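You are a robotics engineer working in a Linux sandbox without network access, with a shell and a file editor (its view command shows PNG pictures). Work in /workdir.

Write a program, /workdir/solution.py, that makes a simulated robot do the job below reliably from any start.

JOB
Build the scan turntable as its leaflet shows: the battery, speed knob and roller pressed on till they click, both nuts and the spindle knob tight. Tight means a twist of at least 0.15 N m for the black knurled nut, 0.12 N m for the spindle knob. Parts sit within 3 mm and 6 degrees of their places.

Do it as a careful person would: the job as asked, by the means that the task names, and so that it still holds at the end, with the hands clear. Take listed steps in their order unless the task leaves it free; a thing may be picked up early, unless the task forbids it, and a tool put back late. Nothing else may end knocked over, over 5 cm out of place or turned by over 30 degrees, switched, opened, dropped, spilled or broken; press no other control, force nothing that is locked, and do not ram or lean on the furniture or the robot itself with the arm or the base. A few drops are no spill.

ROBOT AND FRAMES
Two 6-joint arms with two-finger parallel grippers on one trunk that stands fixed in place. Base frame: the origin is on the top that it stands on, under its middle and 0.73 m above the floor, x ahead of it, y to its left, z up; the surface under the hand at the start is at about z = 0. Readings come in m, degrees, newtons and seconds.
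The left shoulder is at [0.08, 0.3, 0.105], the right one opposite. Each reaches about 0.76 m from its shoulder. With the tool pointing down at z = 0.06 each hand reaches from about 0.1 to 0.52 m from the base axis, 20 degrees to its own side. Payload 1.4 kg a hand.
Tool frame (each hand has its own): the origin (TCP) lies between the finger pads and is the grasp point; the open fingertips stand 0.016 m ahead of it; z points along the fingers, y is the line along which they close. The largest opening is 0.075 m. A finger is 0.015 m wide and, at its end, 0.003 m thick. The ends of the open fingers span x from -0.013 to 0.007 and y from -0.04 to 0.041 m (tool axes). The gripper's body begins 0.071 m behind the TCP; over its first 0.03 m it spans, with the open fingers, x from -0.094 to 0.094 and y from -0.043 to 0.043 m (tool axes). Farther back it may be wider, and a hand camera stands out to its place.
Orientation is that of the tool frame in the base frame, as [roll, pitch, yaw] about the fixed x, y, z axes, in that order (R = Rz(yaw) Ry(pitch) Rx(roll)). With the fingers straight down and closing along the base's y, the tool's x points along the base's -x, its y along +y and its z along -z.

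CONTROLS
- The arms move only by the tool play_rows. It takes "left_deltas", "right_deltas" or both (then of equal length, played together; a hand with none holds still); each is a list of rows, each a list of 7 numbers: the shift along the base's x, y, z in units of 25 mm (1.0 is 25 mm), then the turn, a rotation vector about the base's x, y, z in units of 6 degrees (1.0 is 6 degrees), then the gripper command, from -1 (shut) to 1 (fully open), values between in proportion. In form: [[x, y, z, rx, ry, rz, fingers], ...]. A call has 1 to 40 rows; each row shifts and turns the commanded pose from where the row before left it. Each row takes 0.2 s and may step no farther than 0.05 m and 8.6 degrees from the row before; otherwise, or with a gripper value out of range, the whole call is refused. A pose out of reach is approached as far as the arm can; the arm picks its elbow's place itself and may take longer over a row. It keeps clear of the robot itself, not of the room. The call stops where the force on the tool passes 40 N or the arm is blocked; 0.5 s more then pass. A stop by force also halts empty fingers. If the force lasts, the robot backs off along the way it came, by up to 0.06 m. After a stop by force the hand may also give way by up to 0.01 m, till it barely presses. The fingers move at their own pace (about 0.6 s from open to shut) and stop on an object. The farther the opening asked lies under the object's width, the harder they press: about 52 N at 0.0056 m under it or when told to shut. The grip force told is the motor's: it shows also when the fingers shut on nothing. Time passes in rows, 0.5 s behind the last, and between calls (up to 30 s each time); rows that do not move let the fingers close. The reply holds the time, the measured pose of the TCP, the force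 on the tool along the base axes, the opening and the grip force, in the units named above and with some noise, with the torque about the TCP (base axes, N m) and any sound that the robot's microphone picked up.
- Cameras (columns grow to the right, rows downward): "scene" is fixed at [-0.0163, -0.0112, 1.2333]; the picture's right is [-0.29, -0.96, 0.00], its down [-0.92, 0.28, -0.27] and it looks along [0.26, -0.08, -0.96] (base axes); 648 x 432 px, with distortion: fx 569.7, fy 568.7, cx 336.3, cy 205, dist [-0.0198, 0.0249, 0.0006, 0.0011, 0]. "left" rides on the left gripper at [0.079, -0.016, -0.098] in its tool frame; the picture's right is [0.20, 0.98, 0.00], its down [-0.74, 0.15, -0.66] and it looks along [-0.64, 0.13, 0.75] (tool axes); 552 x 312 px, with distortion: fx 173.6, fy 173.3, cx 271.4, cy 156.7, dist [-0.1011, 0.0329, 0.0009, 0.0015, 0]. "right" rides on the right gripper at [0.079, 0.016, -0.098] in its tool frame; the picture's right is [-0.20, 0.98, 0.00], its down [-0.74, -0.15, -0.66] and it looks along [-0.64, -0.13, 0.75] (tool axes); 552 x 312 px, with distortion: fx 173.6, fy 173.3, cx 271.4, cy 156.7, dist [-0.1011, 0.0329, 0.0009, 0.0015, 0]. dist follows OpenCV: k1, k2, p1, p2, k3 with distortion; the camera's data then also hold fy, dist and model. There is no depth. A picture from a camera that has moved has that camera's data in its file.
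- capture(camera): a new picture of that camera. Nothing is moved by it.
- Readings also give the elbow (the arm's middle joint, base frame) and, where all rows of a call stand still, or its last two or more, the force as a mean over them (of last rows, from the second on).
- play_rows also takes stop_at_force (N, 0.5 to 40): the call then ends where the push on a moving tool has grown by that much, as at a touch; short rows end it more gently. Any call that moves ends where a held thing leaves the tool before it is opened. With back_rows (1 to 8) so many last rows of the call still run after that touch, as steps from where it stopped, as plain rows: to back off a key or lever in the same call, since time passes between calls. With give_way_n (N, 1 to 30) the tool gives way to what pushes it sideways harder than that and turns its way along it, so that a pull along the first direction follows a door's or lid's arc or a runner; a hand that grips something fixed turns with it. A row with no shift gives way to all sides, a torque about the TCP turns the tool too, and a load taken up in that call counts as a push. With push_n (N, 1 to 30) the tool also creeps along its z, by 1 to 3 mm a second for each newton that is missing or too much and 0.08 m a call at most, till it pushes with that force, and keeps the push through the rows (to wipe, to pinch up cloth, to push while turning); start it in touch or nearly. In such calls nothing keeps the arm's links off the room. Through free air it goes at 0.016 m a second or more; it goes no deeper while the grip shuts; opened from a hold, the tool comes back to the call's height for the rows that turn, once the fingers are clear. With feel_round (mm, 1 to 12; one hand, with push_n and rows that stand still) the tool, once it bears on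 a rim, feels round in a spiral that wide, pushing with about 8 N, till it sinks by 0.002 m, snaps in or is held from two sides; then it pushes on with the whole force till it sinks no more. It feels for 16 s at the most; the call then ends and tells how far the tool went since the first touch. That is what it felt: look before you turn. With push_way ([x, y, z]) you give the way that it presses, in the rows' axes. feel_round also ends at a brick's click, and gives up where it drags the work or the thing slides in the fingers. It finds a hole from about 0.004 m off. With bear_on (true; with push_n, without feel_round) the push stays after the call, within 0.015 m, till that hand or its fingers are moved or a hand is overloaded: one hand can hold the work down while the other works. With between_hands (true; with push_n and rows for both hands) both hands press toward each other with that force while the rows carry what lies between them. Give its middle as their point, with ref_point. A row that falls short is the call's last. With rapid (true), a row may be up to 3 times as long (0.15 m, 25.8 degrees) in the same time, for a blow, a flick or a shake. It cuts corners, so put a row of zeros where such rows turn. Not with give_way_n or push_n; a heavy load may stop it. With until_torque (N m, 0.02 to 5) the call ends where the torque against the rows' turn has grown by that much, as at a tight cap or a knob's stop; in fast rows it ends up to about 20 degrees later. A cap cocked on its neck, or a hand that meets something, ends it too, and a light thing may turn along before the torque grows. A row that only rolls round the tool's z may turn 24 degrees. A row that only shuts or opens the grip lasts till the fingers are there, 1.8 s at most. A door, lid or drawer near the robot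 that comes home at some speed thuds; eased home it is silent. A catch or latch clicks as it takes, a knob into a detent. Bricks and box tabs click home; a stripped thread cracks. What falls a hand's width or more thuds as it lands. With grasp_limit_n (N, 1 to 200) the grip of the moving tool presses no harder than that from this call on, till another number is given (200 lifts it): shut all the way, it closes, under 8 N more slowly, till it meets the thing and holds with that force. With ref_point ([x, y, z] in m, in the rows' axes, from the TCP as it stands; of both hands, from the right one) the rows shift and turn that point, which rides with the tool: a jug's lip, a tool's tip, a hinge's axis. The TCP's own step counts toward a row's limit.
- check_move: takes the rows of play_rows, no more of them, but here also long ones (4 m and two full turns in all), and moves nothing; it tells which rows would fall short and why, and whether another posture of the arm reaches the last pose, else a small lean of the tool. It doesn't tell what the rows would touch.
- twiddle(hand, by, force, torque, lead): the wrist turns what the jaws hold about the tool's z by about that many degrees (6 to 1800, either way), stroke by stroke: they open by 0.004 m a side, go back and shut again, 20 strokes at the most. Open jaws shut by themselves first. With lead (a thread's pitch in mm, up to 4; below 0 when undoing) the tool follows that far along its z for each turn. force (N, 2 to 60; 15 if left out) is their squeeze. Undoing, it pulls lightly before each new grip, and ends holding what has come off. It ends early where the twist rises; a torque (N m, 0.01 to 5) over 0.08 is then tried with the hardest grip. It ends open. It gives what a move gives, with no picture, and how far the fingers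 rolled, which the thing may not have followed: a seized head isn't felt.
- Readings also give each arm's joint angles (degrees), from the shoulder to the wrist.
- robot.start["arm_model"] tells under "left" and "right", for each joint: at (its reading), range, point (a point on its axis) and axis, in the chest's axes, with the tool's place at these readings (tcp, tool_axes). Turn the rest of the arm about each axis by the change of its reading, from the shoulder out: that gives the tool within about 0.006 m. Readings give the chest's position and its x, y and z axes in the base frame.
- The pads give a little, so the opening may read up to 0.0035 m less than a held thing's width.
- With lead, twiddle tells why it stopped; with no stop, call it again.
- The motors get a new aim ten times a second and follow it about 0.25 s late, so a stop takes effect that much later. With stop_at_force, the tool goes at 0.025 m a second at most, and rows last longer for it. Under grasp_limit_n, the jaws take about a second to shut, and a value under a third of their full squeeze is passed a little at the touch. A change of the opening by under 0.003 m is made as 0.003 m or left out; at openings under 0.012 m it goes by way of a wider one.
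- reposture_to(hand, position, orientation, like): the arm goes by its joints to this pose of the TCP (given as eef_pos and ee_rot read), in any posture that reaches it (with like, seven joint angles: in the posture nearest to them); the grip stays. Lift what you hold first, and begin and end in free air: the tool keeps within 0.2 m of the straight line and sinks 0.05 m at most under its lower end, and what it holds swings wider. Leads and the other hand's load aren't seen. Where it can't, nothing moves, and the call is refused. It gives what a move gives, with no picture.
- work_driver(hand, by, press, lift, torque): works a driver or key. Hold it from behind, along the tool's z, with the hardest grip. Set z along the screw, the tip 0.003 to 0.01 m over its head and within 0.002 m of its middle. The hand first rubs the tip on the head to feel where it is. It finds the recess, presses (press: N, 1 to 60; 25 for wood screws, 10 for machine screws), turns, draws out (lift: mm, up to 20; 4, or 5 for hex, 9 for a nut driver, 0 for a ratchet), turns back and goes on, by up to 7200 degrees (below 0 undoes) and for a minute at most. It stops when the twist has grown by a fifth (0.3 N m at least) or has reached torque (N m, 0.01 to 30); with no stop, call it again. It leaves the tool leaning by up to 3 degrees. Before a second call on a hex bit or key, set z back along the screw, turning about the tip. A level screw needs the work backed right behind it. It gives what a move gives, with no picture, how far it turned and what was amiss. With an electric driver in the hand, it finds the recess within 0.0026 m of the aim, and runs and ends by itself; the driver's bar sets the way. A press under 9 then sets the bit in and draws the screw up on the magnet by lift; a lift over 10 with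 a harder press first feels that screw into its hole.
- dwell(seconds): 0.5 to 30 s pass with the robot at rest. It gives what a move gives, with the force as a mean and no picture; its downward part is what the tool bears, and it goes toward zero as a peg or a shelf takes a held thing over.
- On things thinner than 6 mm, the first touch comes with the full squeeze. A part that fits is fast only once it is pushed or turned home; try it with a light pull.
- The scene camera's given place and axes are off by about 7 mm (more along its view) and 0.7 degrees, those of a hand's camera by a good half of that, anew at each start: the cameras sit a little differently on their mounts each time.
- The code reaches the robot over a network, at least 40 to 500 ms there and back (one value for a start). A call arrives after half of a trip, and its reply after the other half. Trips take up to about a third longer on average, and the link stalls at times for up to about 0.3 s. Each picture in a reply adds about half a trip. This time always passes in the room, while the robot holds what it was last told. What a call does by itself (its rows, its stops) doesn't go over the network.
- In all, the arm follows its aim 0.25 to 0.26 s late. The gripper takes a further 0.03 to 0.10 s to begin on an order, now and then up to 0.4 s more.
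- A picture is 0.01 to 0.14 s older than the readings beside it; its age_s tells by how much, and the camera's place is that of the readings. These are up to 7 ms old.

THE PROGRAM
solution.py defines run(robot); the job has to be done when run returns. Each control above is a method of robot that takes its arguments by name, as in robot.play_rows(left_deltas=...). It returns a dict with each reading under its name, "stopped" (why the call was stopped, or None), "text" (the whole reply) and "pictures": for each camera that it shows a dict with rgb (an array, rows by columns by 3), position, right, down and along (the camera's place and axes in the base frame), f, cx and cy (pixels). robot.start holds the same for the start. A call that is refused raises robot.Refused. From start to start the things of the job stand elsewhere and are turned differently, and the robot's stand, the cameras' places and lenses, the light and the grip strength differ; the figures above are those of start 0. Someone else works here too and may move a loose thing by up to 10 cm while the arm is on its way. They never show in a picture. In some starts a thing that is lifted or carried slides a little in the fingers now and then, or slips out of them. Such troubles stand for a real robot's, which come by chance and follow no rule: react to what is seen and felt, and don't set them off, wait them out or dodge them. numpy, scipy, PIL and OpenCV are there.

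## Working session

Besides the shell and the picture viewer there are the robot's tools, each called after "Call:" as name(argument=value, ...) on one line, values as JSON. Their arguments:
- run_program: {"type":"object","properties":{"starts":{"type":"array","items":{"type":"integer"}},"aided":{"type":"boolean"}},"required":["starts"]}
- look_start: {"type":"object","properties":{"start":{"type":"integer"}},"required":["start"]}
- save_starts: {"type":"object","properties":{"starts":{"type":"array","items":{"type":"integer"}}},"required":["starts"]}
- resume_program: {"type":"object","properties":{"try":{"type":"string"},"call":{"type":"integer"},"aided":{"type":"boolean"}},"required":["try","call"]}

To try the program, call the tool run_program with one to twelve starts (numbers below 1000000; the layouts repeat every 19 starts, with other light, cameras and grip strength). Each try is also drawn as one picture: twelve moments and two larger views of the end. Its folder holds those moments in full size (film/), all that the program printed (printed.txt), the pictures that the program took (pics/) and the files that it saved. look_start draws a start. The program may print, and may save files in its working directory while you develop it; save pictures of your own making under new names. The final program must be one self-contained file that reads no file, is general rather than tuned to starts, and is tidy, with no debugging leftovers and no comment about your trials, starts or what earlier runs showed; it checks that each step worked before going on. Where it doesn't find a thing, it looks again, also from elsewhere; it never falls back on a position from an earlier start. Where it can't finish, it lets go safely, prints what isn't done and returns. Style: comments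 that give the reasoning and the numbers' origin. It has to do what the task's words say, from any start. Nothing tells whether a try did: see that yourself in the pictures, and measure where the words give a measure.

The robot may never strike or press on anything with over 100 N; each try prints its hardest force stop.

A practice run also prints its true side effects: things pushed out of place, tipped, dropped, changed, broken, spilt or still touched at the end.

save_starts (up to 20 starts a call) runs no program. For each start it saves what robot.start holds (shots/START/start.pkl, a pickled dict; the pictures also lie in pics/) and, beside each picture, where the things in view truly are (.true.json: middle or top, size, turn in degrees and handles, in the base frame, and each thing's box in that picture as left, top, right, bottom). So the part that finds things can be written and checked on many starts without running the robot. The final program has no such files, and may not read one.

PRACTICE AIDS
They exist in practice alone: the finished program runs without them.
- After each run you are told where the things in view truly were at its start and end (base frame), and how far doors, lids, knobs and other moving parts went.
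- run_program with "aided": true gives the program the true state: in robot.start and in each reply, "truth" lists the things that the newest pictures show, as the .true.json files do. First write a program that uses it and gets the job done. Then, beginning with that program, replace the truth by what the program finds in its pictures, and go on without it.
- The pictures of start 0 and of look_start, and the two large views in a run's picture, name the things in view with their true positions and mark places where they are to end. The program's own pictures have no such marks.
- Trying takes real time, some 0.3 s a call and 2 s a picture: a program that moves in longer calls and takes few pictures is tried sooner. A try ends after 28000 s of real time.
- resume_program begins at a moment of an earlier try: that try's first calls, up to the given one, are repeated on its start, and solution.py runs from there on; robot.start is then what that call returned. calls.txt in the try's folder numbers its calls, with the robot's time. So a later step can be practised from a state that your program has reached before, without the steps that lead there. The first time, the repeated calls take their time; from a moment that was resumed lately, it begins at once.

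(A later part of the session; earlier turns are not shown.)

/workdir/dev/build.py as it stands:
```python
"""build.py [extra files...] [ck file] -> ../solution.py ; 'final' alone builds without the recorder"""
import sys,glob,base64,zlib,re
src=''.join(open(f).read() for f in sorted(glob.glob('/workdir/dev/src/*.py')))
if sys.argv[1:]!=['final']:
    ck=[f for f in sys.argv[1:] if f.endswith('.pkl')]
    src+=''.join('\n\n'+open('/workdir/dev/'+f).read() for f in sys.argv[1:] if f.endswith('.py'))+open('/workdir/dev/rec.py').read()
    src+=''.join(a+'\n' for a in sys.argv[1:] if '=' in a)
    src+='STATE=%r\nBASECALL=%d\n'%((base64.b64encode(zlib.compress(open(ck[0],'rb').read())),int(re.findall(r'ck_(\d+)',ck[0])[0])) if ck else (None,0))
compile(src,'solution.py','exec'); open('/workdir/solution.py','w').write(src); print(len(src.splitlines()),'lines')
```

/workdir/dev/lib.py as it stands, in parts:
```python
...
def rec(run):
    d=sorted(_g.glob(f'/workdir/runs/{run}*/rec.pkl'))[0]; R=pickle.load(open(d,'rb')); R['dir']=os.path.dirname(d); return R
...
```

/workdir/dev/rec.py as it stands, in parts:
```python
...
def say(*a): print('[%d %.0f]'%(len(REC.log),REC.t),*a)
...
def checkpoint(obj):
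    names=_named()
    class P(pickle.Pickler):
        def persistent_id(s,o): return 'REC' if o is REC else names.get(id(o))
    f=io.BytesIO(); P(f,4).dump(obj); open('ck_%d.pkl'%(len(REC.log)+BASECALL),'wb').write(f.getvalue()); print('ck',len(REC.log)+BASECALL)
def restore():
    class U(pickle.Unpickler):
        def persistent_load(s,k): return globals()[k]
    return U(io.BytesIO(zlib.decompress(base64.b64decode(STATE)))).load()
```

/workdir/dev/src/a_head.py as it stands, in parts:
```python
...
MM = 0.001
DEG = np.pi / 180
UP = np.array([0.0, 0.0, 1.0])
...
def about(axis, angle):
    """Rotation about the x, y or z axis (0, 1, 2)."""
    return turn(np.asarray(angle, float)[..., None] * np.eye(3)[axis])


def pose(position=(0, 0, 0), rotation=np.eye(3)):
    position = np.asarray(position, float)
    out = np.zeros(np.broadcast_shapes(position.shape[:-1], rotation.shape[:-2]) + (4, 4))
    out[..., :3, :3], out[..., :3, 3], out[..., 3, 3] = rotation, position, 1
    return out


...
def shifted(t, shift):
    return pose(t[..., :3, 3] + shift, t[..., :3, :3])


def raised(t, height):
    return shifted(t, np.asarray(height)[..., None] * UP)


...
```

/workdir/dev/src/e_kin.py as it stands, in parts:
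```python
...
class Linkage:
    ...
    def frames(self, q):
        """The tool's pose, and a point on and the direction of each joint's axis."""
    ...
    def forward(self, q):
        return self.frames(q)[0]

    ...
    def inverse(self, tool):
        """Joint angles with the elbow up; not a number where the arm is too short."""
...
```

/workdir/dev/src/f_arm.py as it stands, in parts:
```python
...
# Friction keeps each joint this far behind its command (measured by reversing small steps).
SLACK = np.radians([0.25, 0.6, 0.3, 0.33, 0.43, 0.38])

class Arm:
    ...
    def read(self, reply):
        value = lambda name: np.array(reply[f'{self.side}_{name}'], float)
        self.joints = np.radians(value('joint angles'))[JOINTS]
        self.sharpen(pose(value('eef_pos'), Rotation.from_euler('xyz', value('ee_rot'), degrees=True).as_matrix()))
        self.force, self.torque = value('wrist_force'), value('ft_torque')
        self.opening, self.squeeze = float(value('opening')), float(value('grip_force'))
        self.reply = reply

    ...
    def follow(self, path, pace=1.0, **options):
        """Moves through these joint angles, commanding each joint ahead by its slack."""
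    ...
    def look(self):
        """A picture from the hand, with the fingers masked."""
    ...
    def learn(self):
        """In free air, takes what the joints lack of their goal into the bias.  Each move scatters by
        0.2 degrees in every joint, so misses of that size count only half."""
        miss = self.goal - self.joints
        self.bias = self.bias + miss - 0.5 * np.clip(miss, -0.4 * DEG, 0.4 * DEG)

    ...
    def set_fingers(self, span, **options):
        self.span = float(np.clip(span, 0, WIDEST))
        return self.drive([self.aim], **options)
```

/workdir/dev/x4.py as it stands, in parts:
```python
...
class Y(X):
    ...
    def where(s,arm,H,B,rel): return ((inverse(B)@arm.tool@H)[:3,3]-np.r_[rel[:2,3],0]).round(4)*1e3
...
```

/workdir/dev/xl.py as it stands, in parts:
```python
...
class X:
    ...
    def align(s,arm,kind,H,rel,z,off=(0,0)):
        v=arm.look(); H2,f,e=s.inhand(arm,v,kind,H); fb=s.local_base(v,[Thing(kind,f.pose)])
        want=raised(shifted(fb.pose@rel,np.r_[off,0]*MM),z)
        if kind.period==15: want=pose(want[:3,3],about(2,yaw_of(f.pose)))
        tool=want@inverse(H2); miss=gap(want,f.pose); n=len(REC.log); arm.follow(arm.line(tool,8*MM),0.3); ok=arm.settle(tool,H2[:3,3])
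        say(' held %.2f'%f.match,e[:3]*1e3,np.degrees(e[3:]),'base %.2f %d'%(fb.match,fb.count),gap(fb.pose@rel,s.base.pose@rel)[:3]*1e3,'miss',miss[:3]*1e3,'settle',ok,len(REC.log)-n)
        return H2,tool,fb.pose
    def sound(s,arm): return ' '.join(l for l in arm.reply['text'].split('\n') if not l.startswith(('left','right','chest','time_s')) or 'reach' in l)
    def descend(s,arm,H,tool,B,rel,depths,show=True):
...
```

```bash
cd /workdir/dev
python - <<'EOF'
from lib import *
for run in '014_start3','014_start17':
    R=rec(run); print([(i+1,l[2].get('heard') or l[2].get('sound')) for i,l in enumerate(R['log']) if 'heard' in l[2].get('text','')])
print([k for k in R['log'][125][2] if not k.startswith(('left','right'))])
EOF
cat > x6.py <<'EOF'
def peck(s,arm,H,B,rel,tool,off,depth):
    t=shifted(tool,B[:3,:3]@np.r_[off,0]*MM); side=arm.link.frames(arm.joints)[2][1]*2*MM
    P=[raised(arm.link.forward(arm.goal),depth*MM),shifted(t,side),t]+[raised(t,-d*MM) for d in np.linspace(0,depth,5)[1:]]
    arm.follow(arm.link.inverse(np.array(P)),0.3); return s.where(arm,H,B,rel)
def swing(arm,centre,tool,a0,a1,dz0,dz1,step=6):
    a=np.linspace(a0,a1,2+int(abs(a1-a0)/step))[1:]; dz=np.interp(a,*((([a0,a1],[dz0,dz1])) if a1>a0 else ([a1,a0],[dz1,dz0])))
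    return arm.link.inverse(pose(centre+dz[:,None]*MM*UP,about(2,a*DEG))@pose(-centre)@tool)
def run(robot):
    s,(arm,kind,H,rel)=restore(); s.robot=arm.robot=robot; z0,z1=68,77
    H,tool,B=s.align(arm,kind,H,rel,(z1-z0+4)*MM); H,tool,B=s.align(arm,kind,H,rel,(z1-z0+4)*MM); drift=np.zeros(2); out=[]; rng=np.random.default_rng(0)
    arm.follow(arm.link.inverse(raised(tool,-11*MM)),0.1); say(s.where(arm,H,B,rel),arm.force)
    for n,off in enumerate([(0,0),(0,0),(1,0),(0,1),(-1,0),(0,-1),(2,0),(0,2),(-2,0),(0,-2),(1,1),(-1,1),(-1,-1),(1,-1),(3,0),(-3,0)]):
        w=peck(s,arm,H,B,rel,tool,off-drift,12); drift+=(w[:2]-off)*(0.7 if n<2 else 0.3); out.append(w); print(off,w.round(1),arm.force[2],s.sound(arm)[:60],end=' | ')
    best=min(out,key=lambda w:w[2]); print()
    for n in range(8):
        w=peck(s,arm,H,B,rel,tool,best[:2]-drift,12); drift+=(w[:2]-best[:2])*0.3; print(w.round(1),end=' ')
        if w[2]<best[2]+0.7: break
    arm.look(); checkpoint((s,arm,kind,H,B,rel))
EOF
python build.py aid.py xl.py x4.py x5.py x6.py ../runs/014_start17/ck_562.pkl
```

```text
[(119, 'snap'), (248, 'snap')]
[(126, 'snap')]
['stopped', 'text', 'time_s', 'chest position', 'chest axes', 'heard', 'truth', 'pictures']
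1268 lines
```

Call:
resume_program(try="014_start17", call=562, aided=true)

```text
start 17: the program ran to its end; ended at 893 s after 33 calls; force stops 0; side effects: tt nut0 is still touched; picture: runs/015_start17/film.png
truly, at the start (base frame, m): turntable base middle [0.411, -0.149, 0.048], turned -90.0 degrees; speed controller middle [0.308, 0.113, 0.016], turned 73.0 degrees; can motor middle [0.489, 0.072, 0.02], turned 13.0 degrees; idler wheel middle [0.239, 0.048, 0.006], turned 179.0 degrees; drum wheel middle [0.284, -0.14, 0.011], turned -24.0 degrees; ball post middle [0.514, -0.06, 0.026], turned 32.0 degrees; ball post middle [0.228, -0.448, 0.026], turned -156.0 degrees; ball post middle [0.254, -0.265, 0.026], turned -17.0 degrees; motor bridge middle [0.404, 0.17, 0.005], turned -50.0 degrees; scan platter middle [0.445, -0.401, 0.011], turned -93.0 degrees; marker peg middle [0.256, -0.21, 0.022], turned 82.0 degrees; marker peg middle [0.178, -0.167, 0.022], turned -138.0 degrees; battery pack middle [0.537, 0.204, 0.01], turned -38.0 degrees; speed knob middle [0.139, -0.24, 0.008], turned -20.0 degrees; drive roller middle [0.196, -0.265, 0.007], turned -54.0 degrees; black knurled nut middle [0.368, 0.015, 0.008], turned -48.0 degrees
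truly, at the end (base frame, m): turntable base middle [0.411, -0.149, 0.048], turned -90.0 degrees; speed controller middle [0.377, -0.06, 0.03], turned 90.0 degrees; can motor middle [0.412, -0.12, 0.034], turned -18.0 degrees; idler wheel middle [0.41, -0.151, 0.05], turned 120.0 degrees; drum wheel middle [0.411, -0.201, 0.055], turned -46.0 degrees; ball post middle [0.369, -0.177, 0.04], turned -45.0 degrees; ball post middle [0.452, -0.178, 0.04], turned -16.0 degrees; ball post middle [0.41, -0.249, 0.04], turned -149.0 degrees; motor bridge middle [0.412, -0.12, 0.063], turned -90.0 degrees; scan platter middle [0.445, -0.401, 0.011], turned -93.0 degrees; marker peg middle [0.256, -0.21, 0.022], turned 82.0 degrees; marker peg middle [0.178, -0.167, 0.022], turned -138.0 degrees; battery pack middle [0.449, -0.061, 0.024], turned -90.0 degrees; speed knob middle [0.139, -0.24, 0.008], turned -20.0 degrees; black knurled nut middle [0.368, -0.119, 0.086], turned -90.0 degrees; black knurled nut middle [0.266, -0.491, 0.008], turned -135.0 degrees
[4 832]  held 0.76 [ 0.5 -0.4  0.3] [ 0.  1. -0.] base 0.68 [ 2.2 -0.8  0.1] settle True 3
[7 834]  held 0.67 [-0.1 -0.   0.2] [-0.   0.2  0. ] base 0.70 [ 1.5  0.6 -0.5] settle True 2
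[8 836] [-0.6  1.4 72.4] [1.3 1.  0.7]
(0, 0) [ 0.3  1.7 75.5] 1.2 stops so far: 1 | (0, 0) [ 0.4  0.5 74. ] 0.3 stops so far: 1 | (1, 0) [ 0.8 -0.  75.9] 0.9 stops so far: 1 | (0, 1) [-0.5  1.8 73.6] 0.5 stops so far: 1 | (-1, 0) [-1.3  0.3 75.1] 1.5 stops so far: 1 | (0, -1) [-0.3 -1.4 74.8] 3.6 stops so far: 1 | (2, 0) [ 1.  -0.9 74.8] 2.8 stops so far: 1 | (0, 2) [ 0.1  1.4 75. ] 0.5 stops so far: 1 | (-2, 0) [-1.3  0.4 74.6] 0.4 stops so far: 1 | (0, -2) [ 0.5 -2.4 74.9] 1.7 stops so far: 1 | (1, 1) [ 0.7  0.4 74.9] -0.2 stops so far: 1 | (-1, 1) [-0.6  2.1 75.4] 0.5 stops so far: 1 | (-1, -1) [ 0.2  0.2 74.8] 1.1 stops so far: 1 | (1, -1) [ 0.7 -2.  75. ] 1.9 stops so far: 1 | (3, 0) [ 3.3 -0.  75.6] -0.4 stops so far: 1 | (-3, 0) [-1.9  0.4 74.3] 1.4 stops so far: 1 | 
[-0.7  1.4 74.9] [-0.5  1.2 74.5] [-0.6  1.5 75.9] [-0.5  1.6 75.5] [-0.4  1.8 75.9] [-0.4  1.8 76.8] [ 0.3  1.2 76.1] [-0.   2.4 75.4] ck 595
wall 44 calls 33 sim 892
```

```bash
cd /workdir/dev; sed -i 's/SLACK = np.radians(\[0.25, 0.6, 0.3, 0.33, 0.43, 0.38\])/SLACK = np.radians([0.25, 0.6, 0.5, 0.55, 0.43, 0.38])/' src/f_arm.py
sed -i "s/if not l.startswith(('left','right','chest','time_s')) or/if not l.startswith(('left','right','chest','time_s','stops so')) or/" x4.py
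python - <<'EOF'
s=open('x6.py').read()
s=s[:s.index('def run(robot)')]+'''def run(robot):
    s,(arm,kind,H,rel)=restore(); s.robot=arm.robot=robot; z0,z1=68,77
    H,tool,B=s.align(arm,kind,H,rel,(z1-z0+4)*MM); H,tool,B=s.align(arm,kind,H,rel,(z1-z0+4)*MM); drift=np.zeros(2); out=[]; rng=np.random.default_rng(0); D=18
    arm.follow(arm.link.inverse(raised(tool,-D*MM)),0.1); say(s.where(arm,H,B,rel),arm.force)
    for n,off in enumerate([(0,0),(0,0),(1,0),(0,1),(-1,0),(0,-1),(2,0),(0,2),(-2,0),(0,-2),(1,1),(-1,1),(-1,-1),(1,-1),(3,0),(-3,0)]):
        w=peck(s,arm,H,B,rel,tool,off-drift,D); drift+=(w[:2]-off)*(0.7 if n<2 else 0.3); out.append(w); print(w.round(1),arm.force[2],s.sound(arm)[:60],end='|')
    best=min(out,key=lambda w:w[2]); print()
    for n in range(8):
        w=peck(s,arm,H,B,rel,tool,best[:2]-drift,D); drift+=(w[:2]-best[:2])*0.3; print(w.round(1),end=' ')
        if w[2]<best[2]+0.5: break
    arm.look(); checkpoint((s,arm,kind,H,B,rel))
    centre=(arm.tool@H)[:3,3]; tool=arm.tool; z=0; A=40
    arm.follow(arm.joints,0.3); arm.set_fingers(0.030); arm.learn(); arm.follow(swing(arm,centre,tool,0,A,0,0),0.8)
    for n in range(14):
        arm.learn(); arm.follow(swing(arm,centre,tool,A-0.01,A,z,z)); w0=s.where(arm,H,B,rel); arm.set_fingers(0); o=arm.opening
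        arm.follow(swing(arm,centre,tool,A,-A,z-3,z-4),0.8); w=s.where(arm,H,B,rel); print(n,w0.round(1),'%.1f'%(o*1e3),w.round(1),'F',arm.force,'T',arm.torque[2],s.sound(arm))
        if abs(arm.torque[2])>0.25: break
        arm.set_fingers(0.030); arm.follow(swing(arm,centre,tool,-A,A,z,z),0.8)
        if n%4==3: arm.look(); print([(t['foot_top_z'],t['yaw'],t['tilt']) for t in robot.truth if 'nut' in t['name'] and t['centre'][2]>0.05])
    arm.look(); checkpoint((s,arm,kind,H,B,rel))
'''
open('x6.py','w').write(s)
EOF
python build.py aid.py xl.py x4.py x5.py x6.py ../runs/014_start17/ck_562.pkl
```

```text
1277 lines
```

Call:
resume_program(try="014_start17", call=562, aided=true)

```text
start 17: the program ran to its end; ended at 1037 s after 104 calls; force stops 0; side effects: none; picture: runs/016_start17/film.png
truly, at the start (base frame, m): turntable base middle [0.411, -0.149, 0.048], turned -90.0 degrees; speed controller middle [0.308, 0.113, 0.016], turned 73.0 degrees; can motor middle [0.489, 0.072, 0.02], turned 13.0 degrees; idler wheel middle [0.239, 0.048, 0.006], turned 179.0 degrees; drum wheel middle [0.284, -0.14, 0.011], turned -24.0 degrees; ball post middle [0.514, -0.06, 0.026], turned 32.0 degrees; ball post middle [0.228, -0.448, 0.026], turned -156.0 degrees; ball post middle [0.254, -0.265, 0.026], turned -17.0 degrees; motor bridge middle [0.404, 0.17, 0.005], turned -50.0 degrees; scan platter middle [0.445, -0.401, 0.011], turned -93.0 degrees; marker peg middle [0.256, -0.21, 0.022], turned 82.0 degrees; marker peg middle [0.178, -0.167, 0.022], turned -138.0 degrees; battery pack middle [0.537, 0.204, 0.01], turned -38.0 degrees; speed knob middle [0.139, -0.24, 0.008], turned -20.0 degrees; drive roller middle [0.196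, -0.265, 0.007], turned -54.0 degrees; black knurled nut middle [0.368, 0.015, 0.008], turned -48.0 degrees
truly, at the end (base frame, m): turntable base middle [0.408, -0.149, 0.048], turned -89.0 degrees; speed controller middle [0.372, -0.061, 0.03], turned 91.0 degrees; can motor middle [0.407, -0.12, 0.034], turned -17.0 degrees; idler wheel middle [0.408, -0.151, 0.05], turned 121.0 degrees; drum wheel middle [0.408, -0.201, 0.055], turned -45.0 degrees; ball post middle [0.366, -0.178, 0.04], turned -44.0 degrees; ball post middle [0.449, -0.176, 0.04], turned -14.0 degrees; motor bridge middle [0.407, -0.12, 0.063], turned -88.0 degrees; scan platter middle [0.445, -0.401, 0.011], turned -93.0 degrees; marker peg middle [0.256, -0.21, 0.022], turned 82.0 degrees; marker peg middle [0.178, -0.167, 0.022], turned -138.0 degrees; battery pack middle [0.444, -0.06, 0.024], turned -89.0 degrees; speed knob middle [0.139, -0.24, 0.008], turned -20.0 degrees; black knurled nut middle [0.364, -0.121, 0.079], turned -115.0 degrees; black knurled nut middle [0.266, -0.491, 0.008], turned -135.0 degrees; spindle knob middle [0.19, -0.077, 0.008], turned 136.0 degrees
[4 832]  held 0.79 [ 0.4 -0.5  0.4] [ 0.   0.6 -0. ] base 0.67 [ 2.2 -0.7  0.1] settle True 3
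[8 835]  held 0.67 [ 0.  -0.1  0.1] [-0.1  0.6  0. ] base 0.70 [1.5 0.8 0. ] settle True 3
[9 837] [-0.6  1.9 70.6] [ 1.3 -0.8  6.6]
[ 0.4  1.9 70.5] 6.2 |[ 0.5  1.5 70.4] 5.6 |[ 0.5  1.4 70.4] 5.7 |[ 0.5  0.9 70.4] 6.1 |[-0.3  0.6 70.6] 7.7 |[-0.1 -2.3 73.4] 9.1 |[ 1.9 -2.1 73.3] 8.5 |[-0.2  1.3 72.4] 5.9 |[-1.   0.3 70.4] 10.8 |[ 0.9 -1.8 73.2] 8.4 |[ 0.6  1.1 70.6] 6.1 |[ 0.1  0.9 70.5] 8.9 |[ 0.  -0.1 70.5] 6.1 |[ 0.5  0.1 70.5] 8.5 |[ 1.4 -0.3 70.4] 8.5 |[-3.1 -0.9 73.4] 9.1 |
[ 1.2 -0.7 70.5] ck 589
0 [ 2.  -0.3 72. ] 20.7 [ 3.4 -3.4 71. ] F [-1.5 -1.8  2.9] T 0.06 
1 [ 1.7 -0.8 70.3] 20.4 [ 3.1 -3.9 69.9] F [-0.9 -1.   4.3] T 0.03 
2 [ 0.8  0.2 70.4] 20.7 [ 2.5 -3.2 69.6] F [-1.2 -2.5  0.6] T 0.09 
3 [ 0.5 -0.2 70.8] 20.7 [ 2.7 -1.6 70.1] F [-3.1 -3.2  0.1] T 0.07 
[([0.073, 0.089], -46.0, 0)]
4 [ 0.5  0.1 71.5] 20.4 [ 2.8 -2.6 70.8] F [-3.3 -1.2  0.1] T 0.07 
5 [ 1.2 -0.1 71.2] 20.7 [ 2.9 -3.2 70.7] F [-1.  -2.7  2.8] T 0.08 
6 [ 1.1 -0.8 71.5] 20.4 [ 1.8 -4.2 70.9] F [-1.7 -2.7  1.8] T 0.0 
7 [ 1.  -1.  70.3] 20.7 [ 2.2 -3.7 69.8] F [-2.6 -2.   1. ] T 0.03 
[([0.072, 0.088], -1.0, 0)]
8 [ 0.2 -1.1 69.9] 20.7 [ 2.  -2.8 69.8] F [-3.  -3.1  0. ] T 0.02 
9 [ 1.3  0.2 70.8] 20.4 [ 2.5 -3.4 70. ] F [-2.4 -3.4  1.5] T 0.07 
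10 [ 0.4 -0.5 70.4] 20.7 [ 2.2 -3.3 70.1] F [-2.  -1.2  3.2] T 0.04 
11 [ 0.3 -0.5 70.2] 20.7 [ 2.2 -3.5 69.7] F [-2.4 -2.8 -0.3] T 0.01 
[([0.071, 0.087], 43.0, 0)]
12 [ 0.4 -0.7 70.8] 20.4 [ 2.6 -2.6 70.4] F [-1.7 -1.5  2.5] T 0.05 
13 [ 1.1 -0.9 71.3] 20.7 [ 1.8 -4.1 70.8] F [-2.8 -2.   0.5] T 0.05 
ck 666
wall 155 calls 104 sim 1036
```

```bash
cd /workdir/dev; ls; wc -l src/*.py *.py | tail -60
```

```text
V.pkl
V2.pkl
V3.pkl
V4.pkl
aid.py
bba.py
bfit.py
build.py
cal17.pkl
col.py
dims.py
e1.py
e2.py
e3.py
e4.py
e5.py
ffit.py
fke.py
fr.py
kin.py
lib.py
mock.py
mot.py
rec.py
src
t1.py
t10.py
t11.py
t12.py
t13.py
t14.py
t15.py
t16.py
t17.py
t18.py
t19.py
t2.py
t20.py
t21.py
t22.py
t23.py
t24.py
t25.py
t3.py
t4.py
t5.py
t6.py
t7.py
t8.py
t9.py
vis.py
vw.py
x1.py
x2.py
x3.py
x4.py
x5.py
x6.py
xl.py
   168 src/b_shapes.py
    64 src/c_kit.py
   170 src/d_view.py
   164 src/e_kin.py
   176 src/f_arm.py
    79 src/g_calib.py
    36 aid.py
    25 bba.py
    83 bfit.py
     9 build.py
    30 col.py
    35 dims.py
    17 e1.py
    19 e2.py
    35 e3.py
    42 e4.py
    56 e5.py
    25 ffit.py
    31 fke.py
    25 fr.py
    44 kin.py
    22 lib.py
    22 mock.py
    48 mot.py
    39 rec.py
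    30 t1.py
    19 t10.py
     6 t11.py
    36 t12.py
     7 t13.py
     6 t14.py
     9 t15.py
     8 t16.py
    39 t17.py
    15 t18.py
     9 t19.py
    12 t2.py
     7 t20.py
     5 t21.py
    22 t22.py
    18 t23.py
     7 t24.py
     7 t25.py
    18 t3.py
     8 t4.py
    15 t5.py
    15 t6.py
     3 t7.py
    13 t8.py
    20 t9.py
    88 vis.py
    32 vw.py
    19 x1.py
     4 x2.py
    18 x3.py
    72 x4.py
    53 x5.py
    27 x6.py
   107 xl.py
  2348 total
```

```bash
cd /workdir/dev; cat src/a_head.py src/b_shapes.py src/c_kit.py
```

```text
"""Builds the scan turntable as its leaflet shows."""

import copy
import itertools

import cv2
import numpy as np
from scipy import ndimage
from scipy.optimize import least_squares
from scipy.spatial.transform import Rotation

MM = 0.001
DEG = np.pi / 180
UP = np.array([0.0, 0.0, 1.0])


# ---------------------------------------------------------------------------
# Poses: 4 x 4 matrices; all helpers also take stacks of them.
# ---------------------------------------------------------------------------

def turn(vector):
    """Rotation matrix of a rotation vector."""
    vector = np.asarray(vector, float)
    flat = Rotation.from_rotvec(vector.reshape(-1, 3)).as_matrix()
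    return flat.reshape(vector.shape[:-1] + (3, 3))


def turn_vector(matrix):
    """Rotation vector of a rotation matrix."""
    flat = Rotation.from_matrix(matrix.reshape(-1, 3, 3)).as_rotvec()
    return flat.reshape(matrix.shape[:-1])


def about(axis, angle):
    """Rotation about the x, y or z axis (0, 1, 2)."""
    return turn(np.asarray(angle, float)[..., None] * np.eye(3)[axis])


def pose(position=(0, 0, 0), rotation=np.eye(3)):
    position = np.asarray(position, float)
    out = np.zeros(np.broadcast_shapes(position.shape[:-1], rotation.shape[:-2]) + (4, 4))
    out[..., :3, :3], out[..., :3, 3], out[..., 3, 3] = rotation, position, 1
    return out


def standing(x, y, yaw=0.0, z=0.0):
    """Pose of an upright thing."""
    return pose(np.stack(np.broadcast_arrays(x, y, z), -1), about(2, yaw))


def inverse(t):
    back = np.swapaxes(t[..., :3, :3], -1, -2)
    return pose(-(back @ t[..., :3, 3:])[..., 0], back)


def carry(t, points):
    """Points (n x 3) taken through a pose, or through each pose of a stack."""
    return points @ np.swapaxes(t[..., :3, :3], -1, -2) + t[..., None, :3, 3]


def shifted(t, shift):
    return pose(t[..., :3, 3] + shift, t[..., :3, :3])


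def raised(t, height):
    return shifted(t, np.asarray(height)[..., None] * UP)


def nudged(t, step):
    """The pose shifted by step[:3] and turned about its own origin by step[3:]."""
    return pose(t[..., :3, 3] + step[..., :3], turn(step[..., 3:]) @ t[..., :3, :3])


def gap(a, b):
    """The step that nudges pose b into pose a."""
    spin = turn_vector(a[..., :3, :3] @ np.swapaxes(b[..., :3, :3], -1, -2))
    return np.concatenate([a[..., :3, 3] - b[..., :3, 3], spin], -1)


def yaw_of(t):
    return np.arctan2(t[..., 1, 0], t[..., 0, 0])


def lean_of(t):
    """Angle between a pose's z axis and the vertical."""
    return np.arccos(np.clip(t[..., 2, 2], -1, 1))


def wrapped(angle, period=2 * np.pi):
    return (angle + period / 2) % period - period / 2


def length(v):
    return np.linalg.norm(v, axis=-1)


def unit(v):
    return v / (length(v)[..., None] + 1e-12)


def lever(arm):
    """Matrix that turns a step about one point into the same step about a point `arm` from it."""
    out = np.eye(6)
    out[:3, 3:] = np.cross(np.eye(3), arm).T
    return out


def spread(shift, spin):
    """Covariance of a step from the standard deviations of its shift and its turn."""
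    return np.diag(np.r_[np.broadcast_to(shift, 3), np.broadcast_to(spin, 3)] ** 2)


# ---------------------------------------------------------------------------
# Shapes.  A thing's frame has its origin in the middle of its foot, z up.
# Solids are given in mm.  An edge's sign tells which side of it is brighter
# (+1 outside, -1 inside, 0 either).
# ---------------------------------------------------------------------------

def circle_edge(x, y, radius, z, sign, pitch):
    angle = np.linspace(0, 2 * np.pi, max(8, 4 * round(np.pi / 2 * radius / pitch)), endpoint=False)
    c, s, zero = np.cos(angle), np.sin(angle), 0 * angle
    return np.c_[x + radius * c, y + radius * s, zero + z, -s, c, zero, zero + sign]


def line_edge(start, end, sign, pitch):
    """Rows of point, direction and sign along a straight edge."""
    start, run = np.array(start), np.subtract(end, start)
    count = max(1, round(length(run) / pitch))
    share = (np.arange(count)[:, None] + 0.5) / count
    return np.c_[start + share * run, np.tile(np.r_[unit(run), sign], (count, 1))]


def slab_span(start, run, low, high):
    """Where along rays they enter and leave the space between two parallel planes."""
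    a, b = (low - start) / run, (high - start) / run
    return np.minimum(a, b), np.maximum(a, b)


SKIN = 0.4 * MM  # Solids are shrunk by this for sight lines, so that they don't hide their own edges.


class Cylinder:
    def __init__(self, radius, low, high, colour, top=None, at=(0, 0), sign=0):
        self.radius, self.low, self.high = radius * MM, low * MM, high * MM
        self.at, self.side_colour, self.top_colour = np.array(at) * MM, colour, top or colour
        self.sign = sign

    def distance(self, points):
        out = np.hypot(points[..., 0] - self.at[0], points[..., 1] - self.at[1]) - self.radius
        over = np.maximum(points[..., 2] - self.high, self.low - points[..., 2])
        return np.hypot(np.maximum(out, 0), np.maximum(over, 0)) + np.minimum(np.maximum(out, over), 0)

    def hides(self, points, run):
        enter, leave = slab_span(points[:, 2], run[:, 2], self.low + SKIN, self.high - SKIN)
        enter, leave = np.maximum(enter, 0), np.minimum(leave, 1)
        off, flat = points[:, :2] - self.at, run[:, :2]
        nearest = np.clip(-(off * flat).sum(1) / (flat * flat).sum(1), enter, leave)
        return (enter < leave) & (length(off + nearest[:, None] * flat) < self.radius - SKIN)

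    def edges(self, eye, pitch):
        out = [circle_edge(*self.at, self.radius, self.high, self.sign, pitch),
               circle_edge(*self.at, self.radius, self.low, 0, pitch)]
        way = eye[:2] - self.at
        half = np.arccos(min(1, self.radius / length(way)))
        for angle in np.arctan2(way[1], way[0]) + np.array([-half, half]):
            foot = self.at + self.radius * np.array([np.cos(angle), np.sin(angle)])
            out.append(line_edge([*foot, self.low], [*foot, self.high], 0, pitch))
        return out

    def surface(self, pitch):
        out = []
        for z in np.linspace(self.low, self.high, 2 + int((self.high - self.low) / pitch)):
            out.append((circle_edge(*self.at, self.radius, z, 0, pitch)[:, :3], self.side_colour))
        for radius in np.arange(self.radius - pitch / 2, 0, -pitch):
            out.append((circle_edge(*self.at, radius, self.high, 0, pitch)[:, :3], self.top_colour))
        return out


class Box:
    def __init__(self, size, low, high, colour, top=None, at=(0, 0), sign=0):
        self.low_corner = np.r_[np.array(at) - np.array(size) / 2, low] * MM
        self.high_corner = np.r_[np.array(at) + np.array(size) / 2, high] * MM
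        self.side_colour, self.top_colour, self.sign = colour, top or colour, sign

    def distance(self, points):
        out = np.maximum(points - self.high_corner, self.low_corner - points)
        return length(np.maximum(out, 0)) + np.minimum(out.max(-1), 0)

    def hides(self, points, run):
        enter, leave = slab_span(points, run, self.low_corner + SKIN, self.high_corner - SKIN)
        return np.maximum(enter.max(1), 0) < np.minimum(leave.min(1), 1)

    def edges(self, eye, pitch):
        """With a sign, only the outline is given: between its own faces the contrast is poor."""
        (x0, y0, z0), (x1, y1, z1) = self.low_corner, self.high_corner
        corners = np.array([[x0, y0], [x1, y0], [x1, y1], [x0, y1]])
        out = []
        for a, b in zip(corners, np.roll(corners, -1, 0)):
            facing = (eye[:2] - a) @ [b[1] - a[1], a[0] - b[0]] > 0
            if facing:
                out.append(line_edge([*a, z0], [*b, z0], self.sign, pitch))
            if not (facing and self.sign):
                out.append(line_edge([*a, z1], [*b, z1], self.sign, pitch))
            out.append(line_edge([*a, z0], [*a, z1], 0, pitch))
        return out

    def surface(self, pitch):
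        axes = [np.linspace(a, b, 2 + int((b - a) / pitch)) for a, b in zip(self.low_corner, self.high_corner)]
        grid = np.stack(np.meshgrid(*axes, indexing='ij'), -1)
        sides = [grid[0], grid[-1], grid[:, 0], grid[:, -1]]
        return [(s.reshape(-1, 3), self.side_colour) for s in sides] + [(grid[:, :, -1].reshape(-1, 3), self.top_colour)]


class Ball:
    def __init__(self, radius, z, colour):
        self.radius, self.middle, self.colour = radius * MM, z * MM * UP, colour

    def distance(self, points):
        return length(points - self.middle) - self.radius

    def hides(self, points, run):
        off = points - self.middle
        nearest = np.clip(-(off * run).sum(1) / (run * run).sum(1), 0, 1)
        return length(off + nearest[:, None] * run) < self.radius - SKIN

    def edges(self, eye, pitch):
        way = unit(eye - self.middle)
        across = unit(np.cross(UP + 1e-6, way))
        axes = np.array([across, np.cross(way, across), way])
        rim = circle_edge(0, 0, self.radius, 0, 0, pitch)
        return [np.c_[rim[:, :3] @ axes + self.middle, rim[:, 3:6] @ axes, rim[:, 6]]]

    def surface(self, pitch):
        angles = np.arange(pitch / 2, np.pi * self.radius, pitch) / self.radius
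        return [(circle_edge(0, 0, self.radius * np.sin(a), self.radius * np.cos(a), 0, pitch)[:, :3] + self.middle,
                 self.colour) for a in angles]


class Shape:
    """Solids, and the edges of holes and rims on their tops: rings (x, y, radius, z, sign) and
    frames (x, y, length, width, z, sign)."""

    def __init__(self, solids, rings=(), frames=(), pitch=1.5):
        self.solids, self.pitch = solids, pitch * MM
        self.marks = [circle_edge(*np.multiply(ring[:4], MM), ring[4], self.pitch) for ring in rings]
        for x, y, a, b, z, sign in frames:
            corners = (np.array([[-a, -b, 0], [a, -b, 0], [a, b, 0], [-a, b, 0]]) / 2 + [x, y, z]) * MM
            self.marks += [line_edge(p, q, sign, self.pitch) for p, q in zip(corners, np.roll(corners, -1, 0))]
        self.pieces = [np.vstack([points for points, _ in solid.surface(6 * MM)]) for solid in solids]
        self.hull = np.vstack(self.pieces)
        self.height = self.hull[:, 2].max()
        self.radius = length(self.hull[:, :2]).max()
        self.middle = UP * self.height / 2
        self.reach = np.hypot(self.radius, self.height / 2)

    def distance(self, points):
        return np.min([solid.distance(points) for solid in self.solids], 0)

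    def hides(self, points, eye):
        run = eye - points
        run = np.where(np.abs(run) < 1e-9, 1e-9, run)
        return np.any([solid.hides(points, run) for solid in self.solids], 0)

    def edges(self, eye):
        """The edge points that can be seen from `eye`."""
        rows = np.vstack(self.marks + [e for solid in self.solids for e in solid.edges(eye, self.pitch)])
        return rows[~self.hides(rows[:, :3], eye)]


class Thing:
    """A shape that stands somewhere."""

    def __init__(self, shape, place):
        self.shape, self.pose = shape, place

    @property
    def pieces(self):
        return [carry(self.pose, piece) for piece in self.shape.pieces]


# ---------------------------------------------------------------------------
# The kit.  Sizes were measured by fitting these shapes to close pictures from all sides.
# ---------------------------------------------------------------------------

def thirds(radius, middle=0.0):
    return [(middle + radius * np.cos(a), radius * np.sin(a)) for a in np.radians([0, 120, 240])]


# Places on the base plate, whose x runs from the battery's end to the turntable's (mm).
FRAME, PINS, MOTOR_RING, AXLE, SPINDLE = (-88.4, 37.8), (-88.9, -34.9), (-29.5, 0), (1.3, 0), (52, 0)
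STUDS = [(-29.5, -43), (-29.5, 43)]
POST_RINGS = thirds(48.2, SPINDLE[0])


def stepped_pin(at, *steps):
    """A pin on the plate, from the radius and the top of each of its steps."""
    lows = [12] + [top for _, top in steps]
    return [Cylinder(radius, low, top, 'metal', at=at) for (radius, top), low in zip(steps, lows)]


BASE = Shape(
    [Box((250, 140), 2, 12, 'dark', sign=1), Cylinder(17.3, 12, 24, 'metal', at=MOTOR_RING, sign=-1)]
    + [Cylinder(2.2, 12, 19, 'yellow', at=(PINS[0] + x, PINS[1]), sign=-1) for x in (-14, 14)]
    + [Cylinder(13.2, 12, 24, 'metal', at=at, sign=-1) for at in POST_RINGS]
    + [solid for at in STUDS for solid in stepped_pin(at, (6, 57), (2.5, 75.5))]
    + stepped_pin(AXLE, (6.4, 42), (3.5, 59.7)) + stepped_pin(SPINDLE, (8.9, 42), (4.8, 86), (2.4, 96.5)),
    rings=[(*MOTOR_RING, 13, 24, 1)] + [(*at, 9, 24, 1) for at in POST_RINGS],
    frames=[(*FRAME, 61.3, 39.7, 18, -1), (*FRAME, 51.8, 30.2, 18, 1)], pitch=3)


class Kind(Shape):
    """A kind of part.  It is gripped with the fingertips `tip` above its foot, across one of its
    `widths` (along its y and, if there are two, along its x), or anyhow if the grip is `round`.
    Turned by `period` degrees it looks the same."""

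    def __init__(self, name, solids, tip, widths, round=True, period=15, **marks):
        super().__init__(solids, **marks)
        self.name, self.tip, self.period = name, tip * MM, period
        self.grips = {yaw: widths[0] * MM for yaw in range(0, 360, 15)} if round else {
            yaw + half: width * MM for yaw, width in zip((0, 90), widths) for half in (0, 180) if width}


CONTROLLER = Kind('speed controller', [Box((46, 36), 0, 16, 'blue'), Cylinder(5.6, 16, 19, 'metal'),
                                       Cylinder(3, 19, 30, 'metal')], 6, (36, 46), round=False, period=180)
BATTERY = Kind('battery', [Box((52, 30), 0, 19.5, 'green')], 10, (30, 52), round=False, period=180)
MOTOR = Kind('motor', [Cylinder(13, 0, 11.5, 'metal'), Cylinder(13, 11.5, 24, 'orange'), Cylinder(13, 24, 28, 'metal'),
                       Cylinder(2, 28, 39, 'metal')], 16, (26,))
SPEED_KNOB = Kind('speed knob', [Cylinder(9.6, 0, 15, 'white')], 5, (20,))
ROLLER = Kind('roller', [Cylinder(8, 0, 12.5, 'orange')], 5, (16,))
IDLER = Kind('idler', [Cylinder(22, 0, 11.7, 'black')], 5, (44,), rings=[(0, 0, 17, 11.7, -1), (0, 0, 3.8, 11.7, 1)])
DRUM = Kind('drum', [Cylinder(28, 0, 11.7, 'white'), Cylinder(16, 11.7, 21.7, 'white')], 16, (32,),
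            rings=[(0, 0, 5.1, 21.7, 1)])
POST = Kind('ball post', [Cylinder(9, 0, 45, 'dark'), Ball(6.7, 44.5, 'metal')], 28, (18,))
BRIDGE = Kind('bridge', [Box((26, 110), 0, 9.7, 'red')], 4.5, (0, 26), round=False, period=180,
              rings=[(0, y, 3.3, 9.7, 1) for y in (-43, 43)])
NUT = Kind('nut', [Cylinder(11, 0, 15.7, 'black')], 6, (22,), rings=[(0, 0, 3, 15.7, 1)])
BOSSES = thirds(48)
PLATTER = Kind('platter', [Cylinder(64, 0, 5.7, 'grey'), Cylinder(15, 5.7, 21.7, 'grey')]
               + [Cylinder(7.6, 5.7, 15, 'grey', at=at) for at in BOSSES], 11, (30,), period=120,
               rings=[(0, 0, 5.2, 21.7, 1)] + [(*at, 4, 15, 1) for at in BOSSES])
SPINDLE_KNOB = Kind('spindle knob', [Cylinder(16, 0, 15.7, 'metal')], 6, (32,))
PEG = Kind('marker peg', [Cylinder(3.8, 0, 10, 'blue'), Cylinder(6.4, 10, 30.5, 'blue'), Ball(8, 36.7, 'white')], 22, (16,))
```

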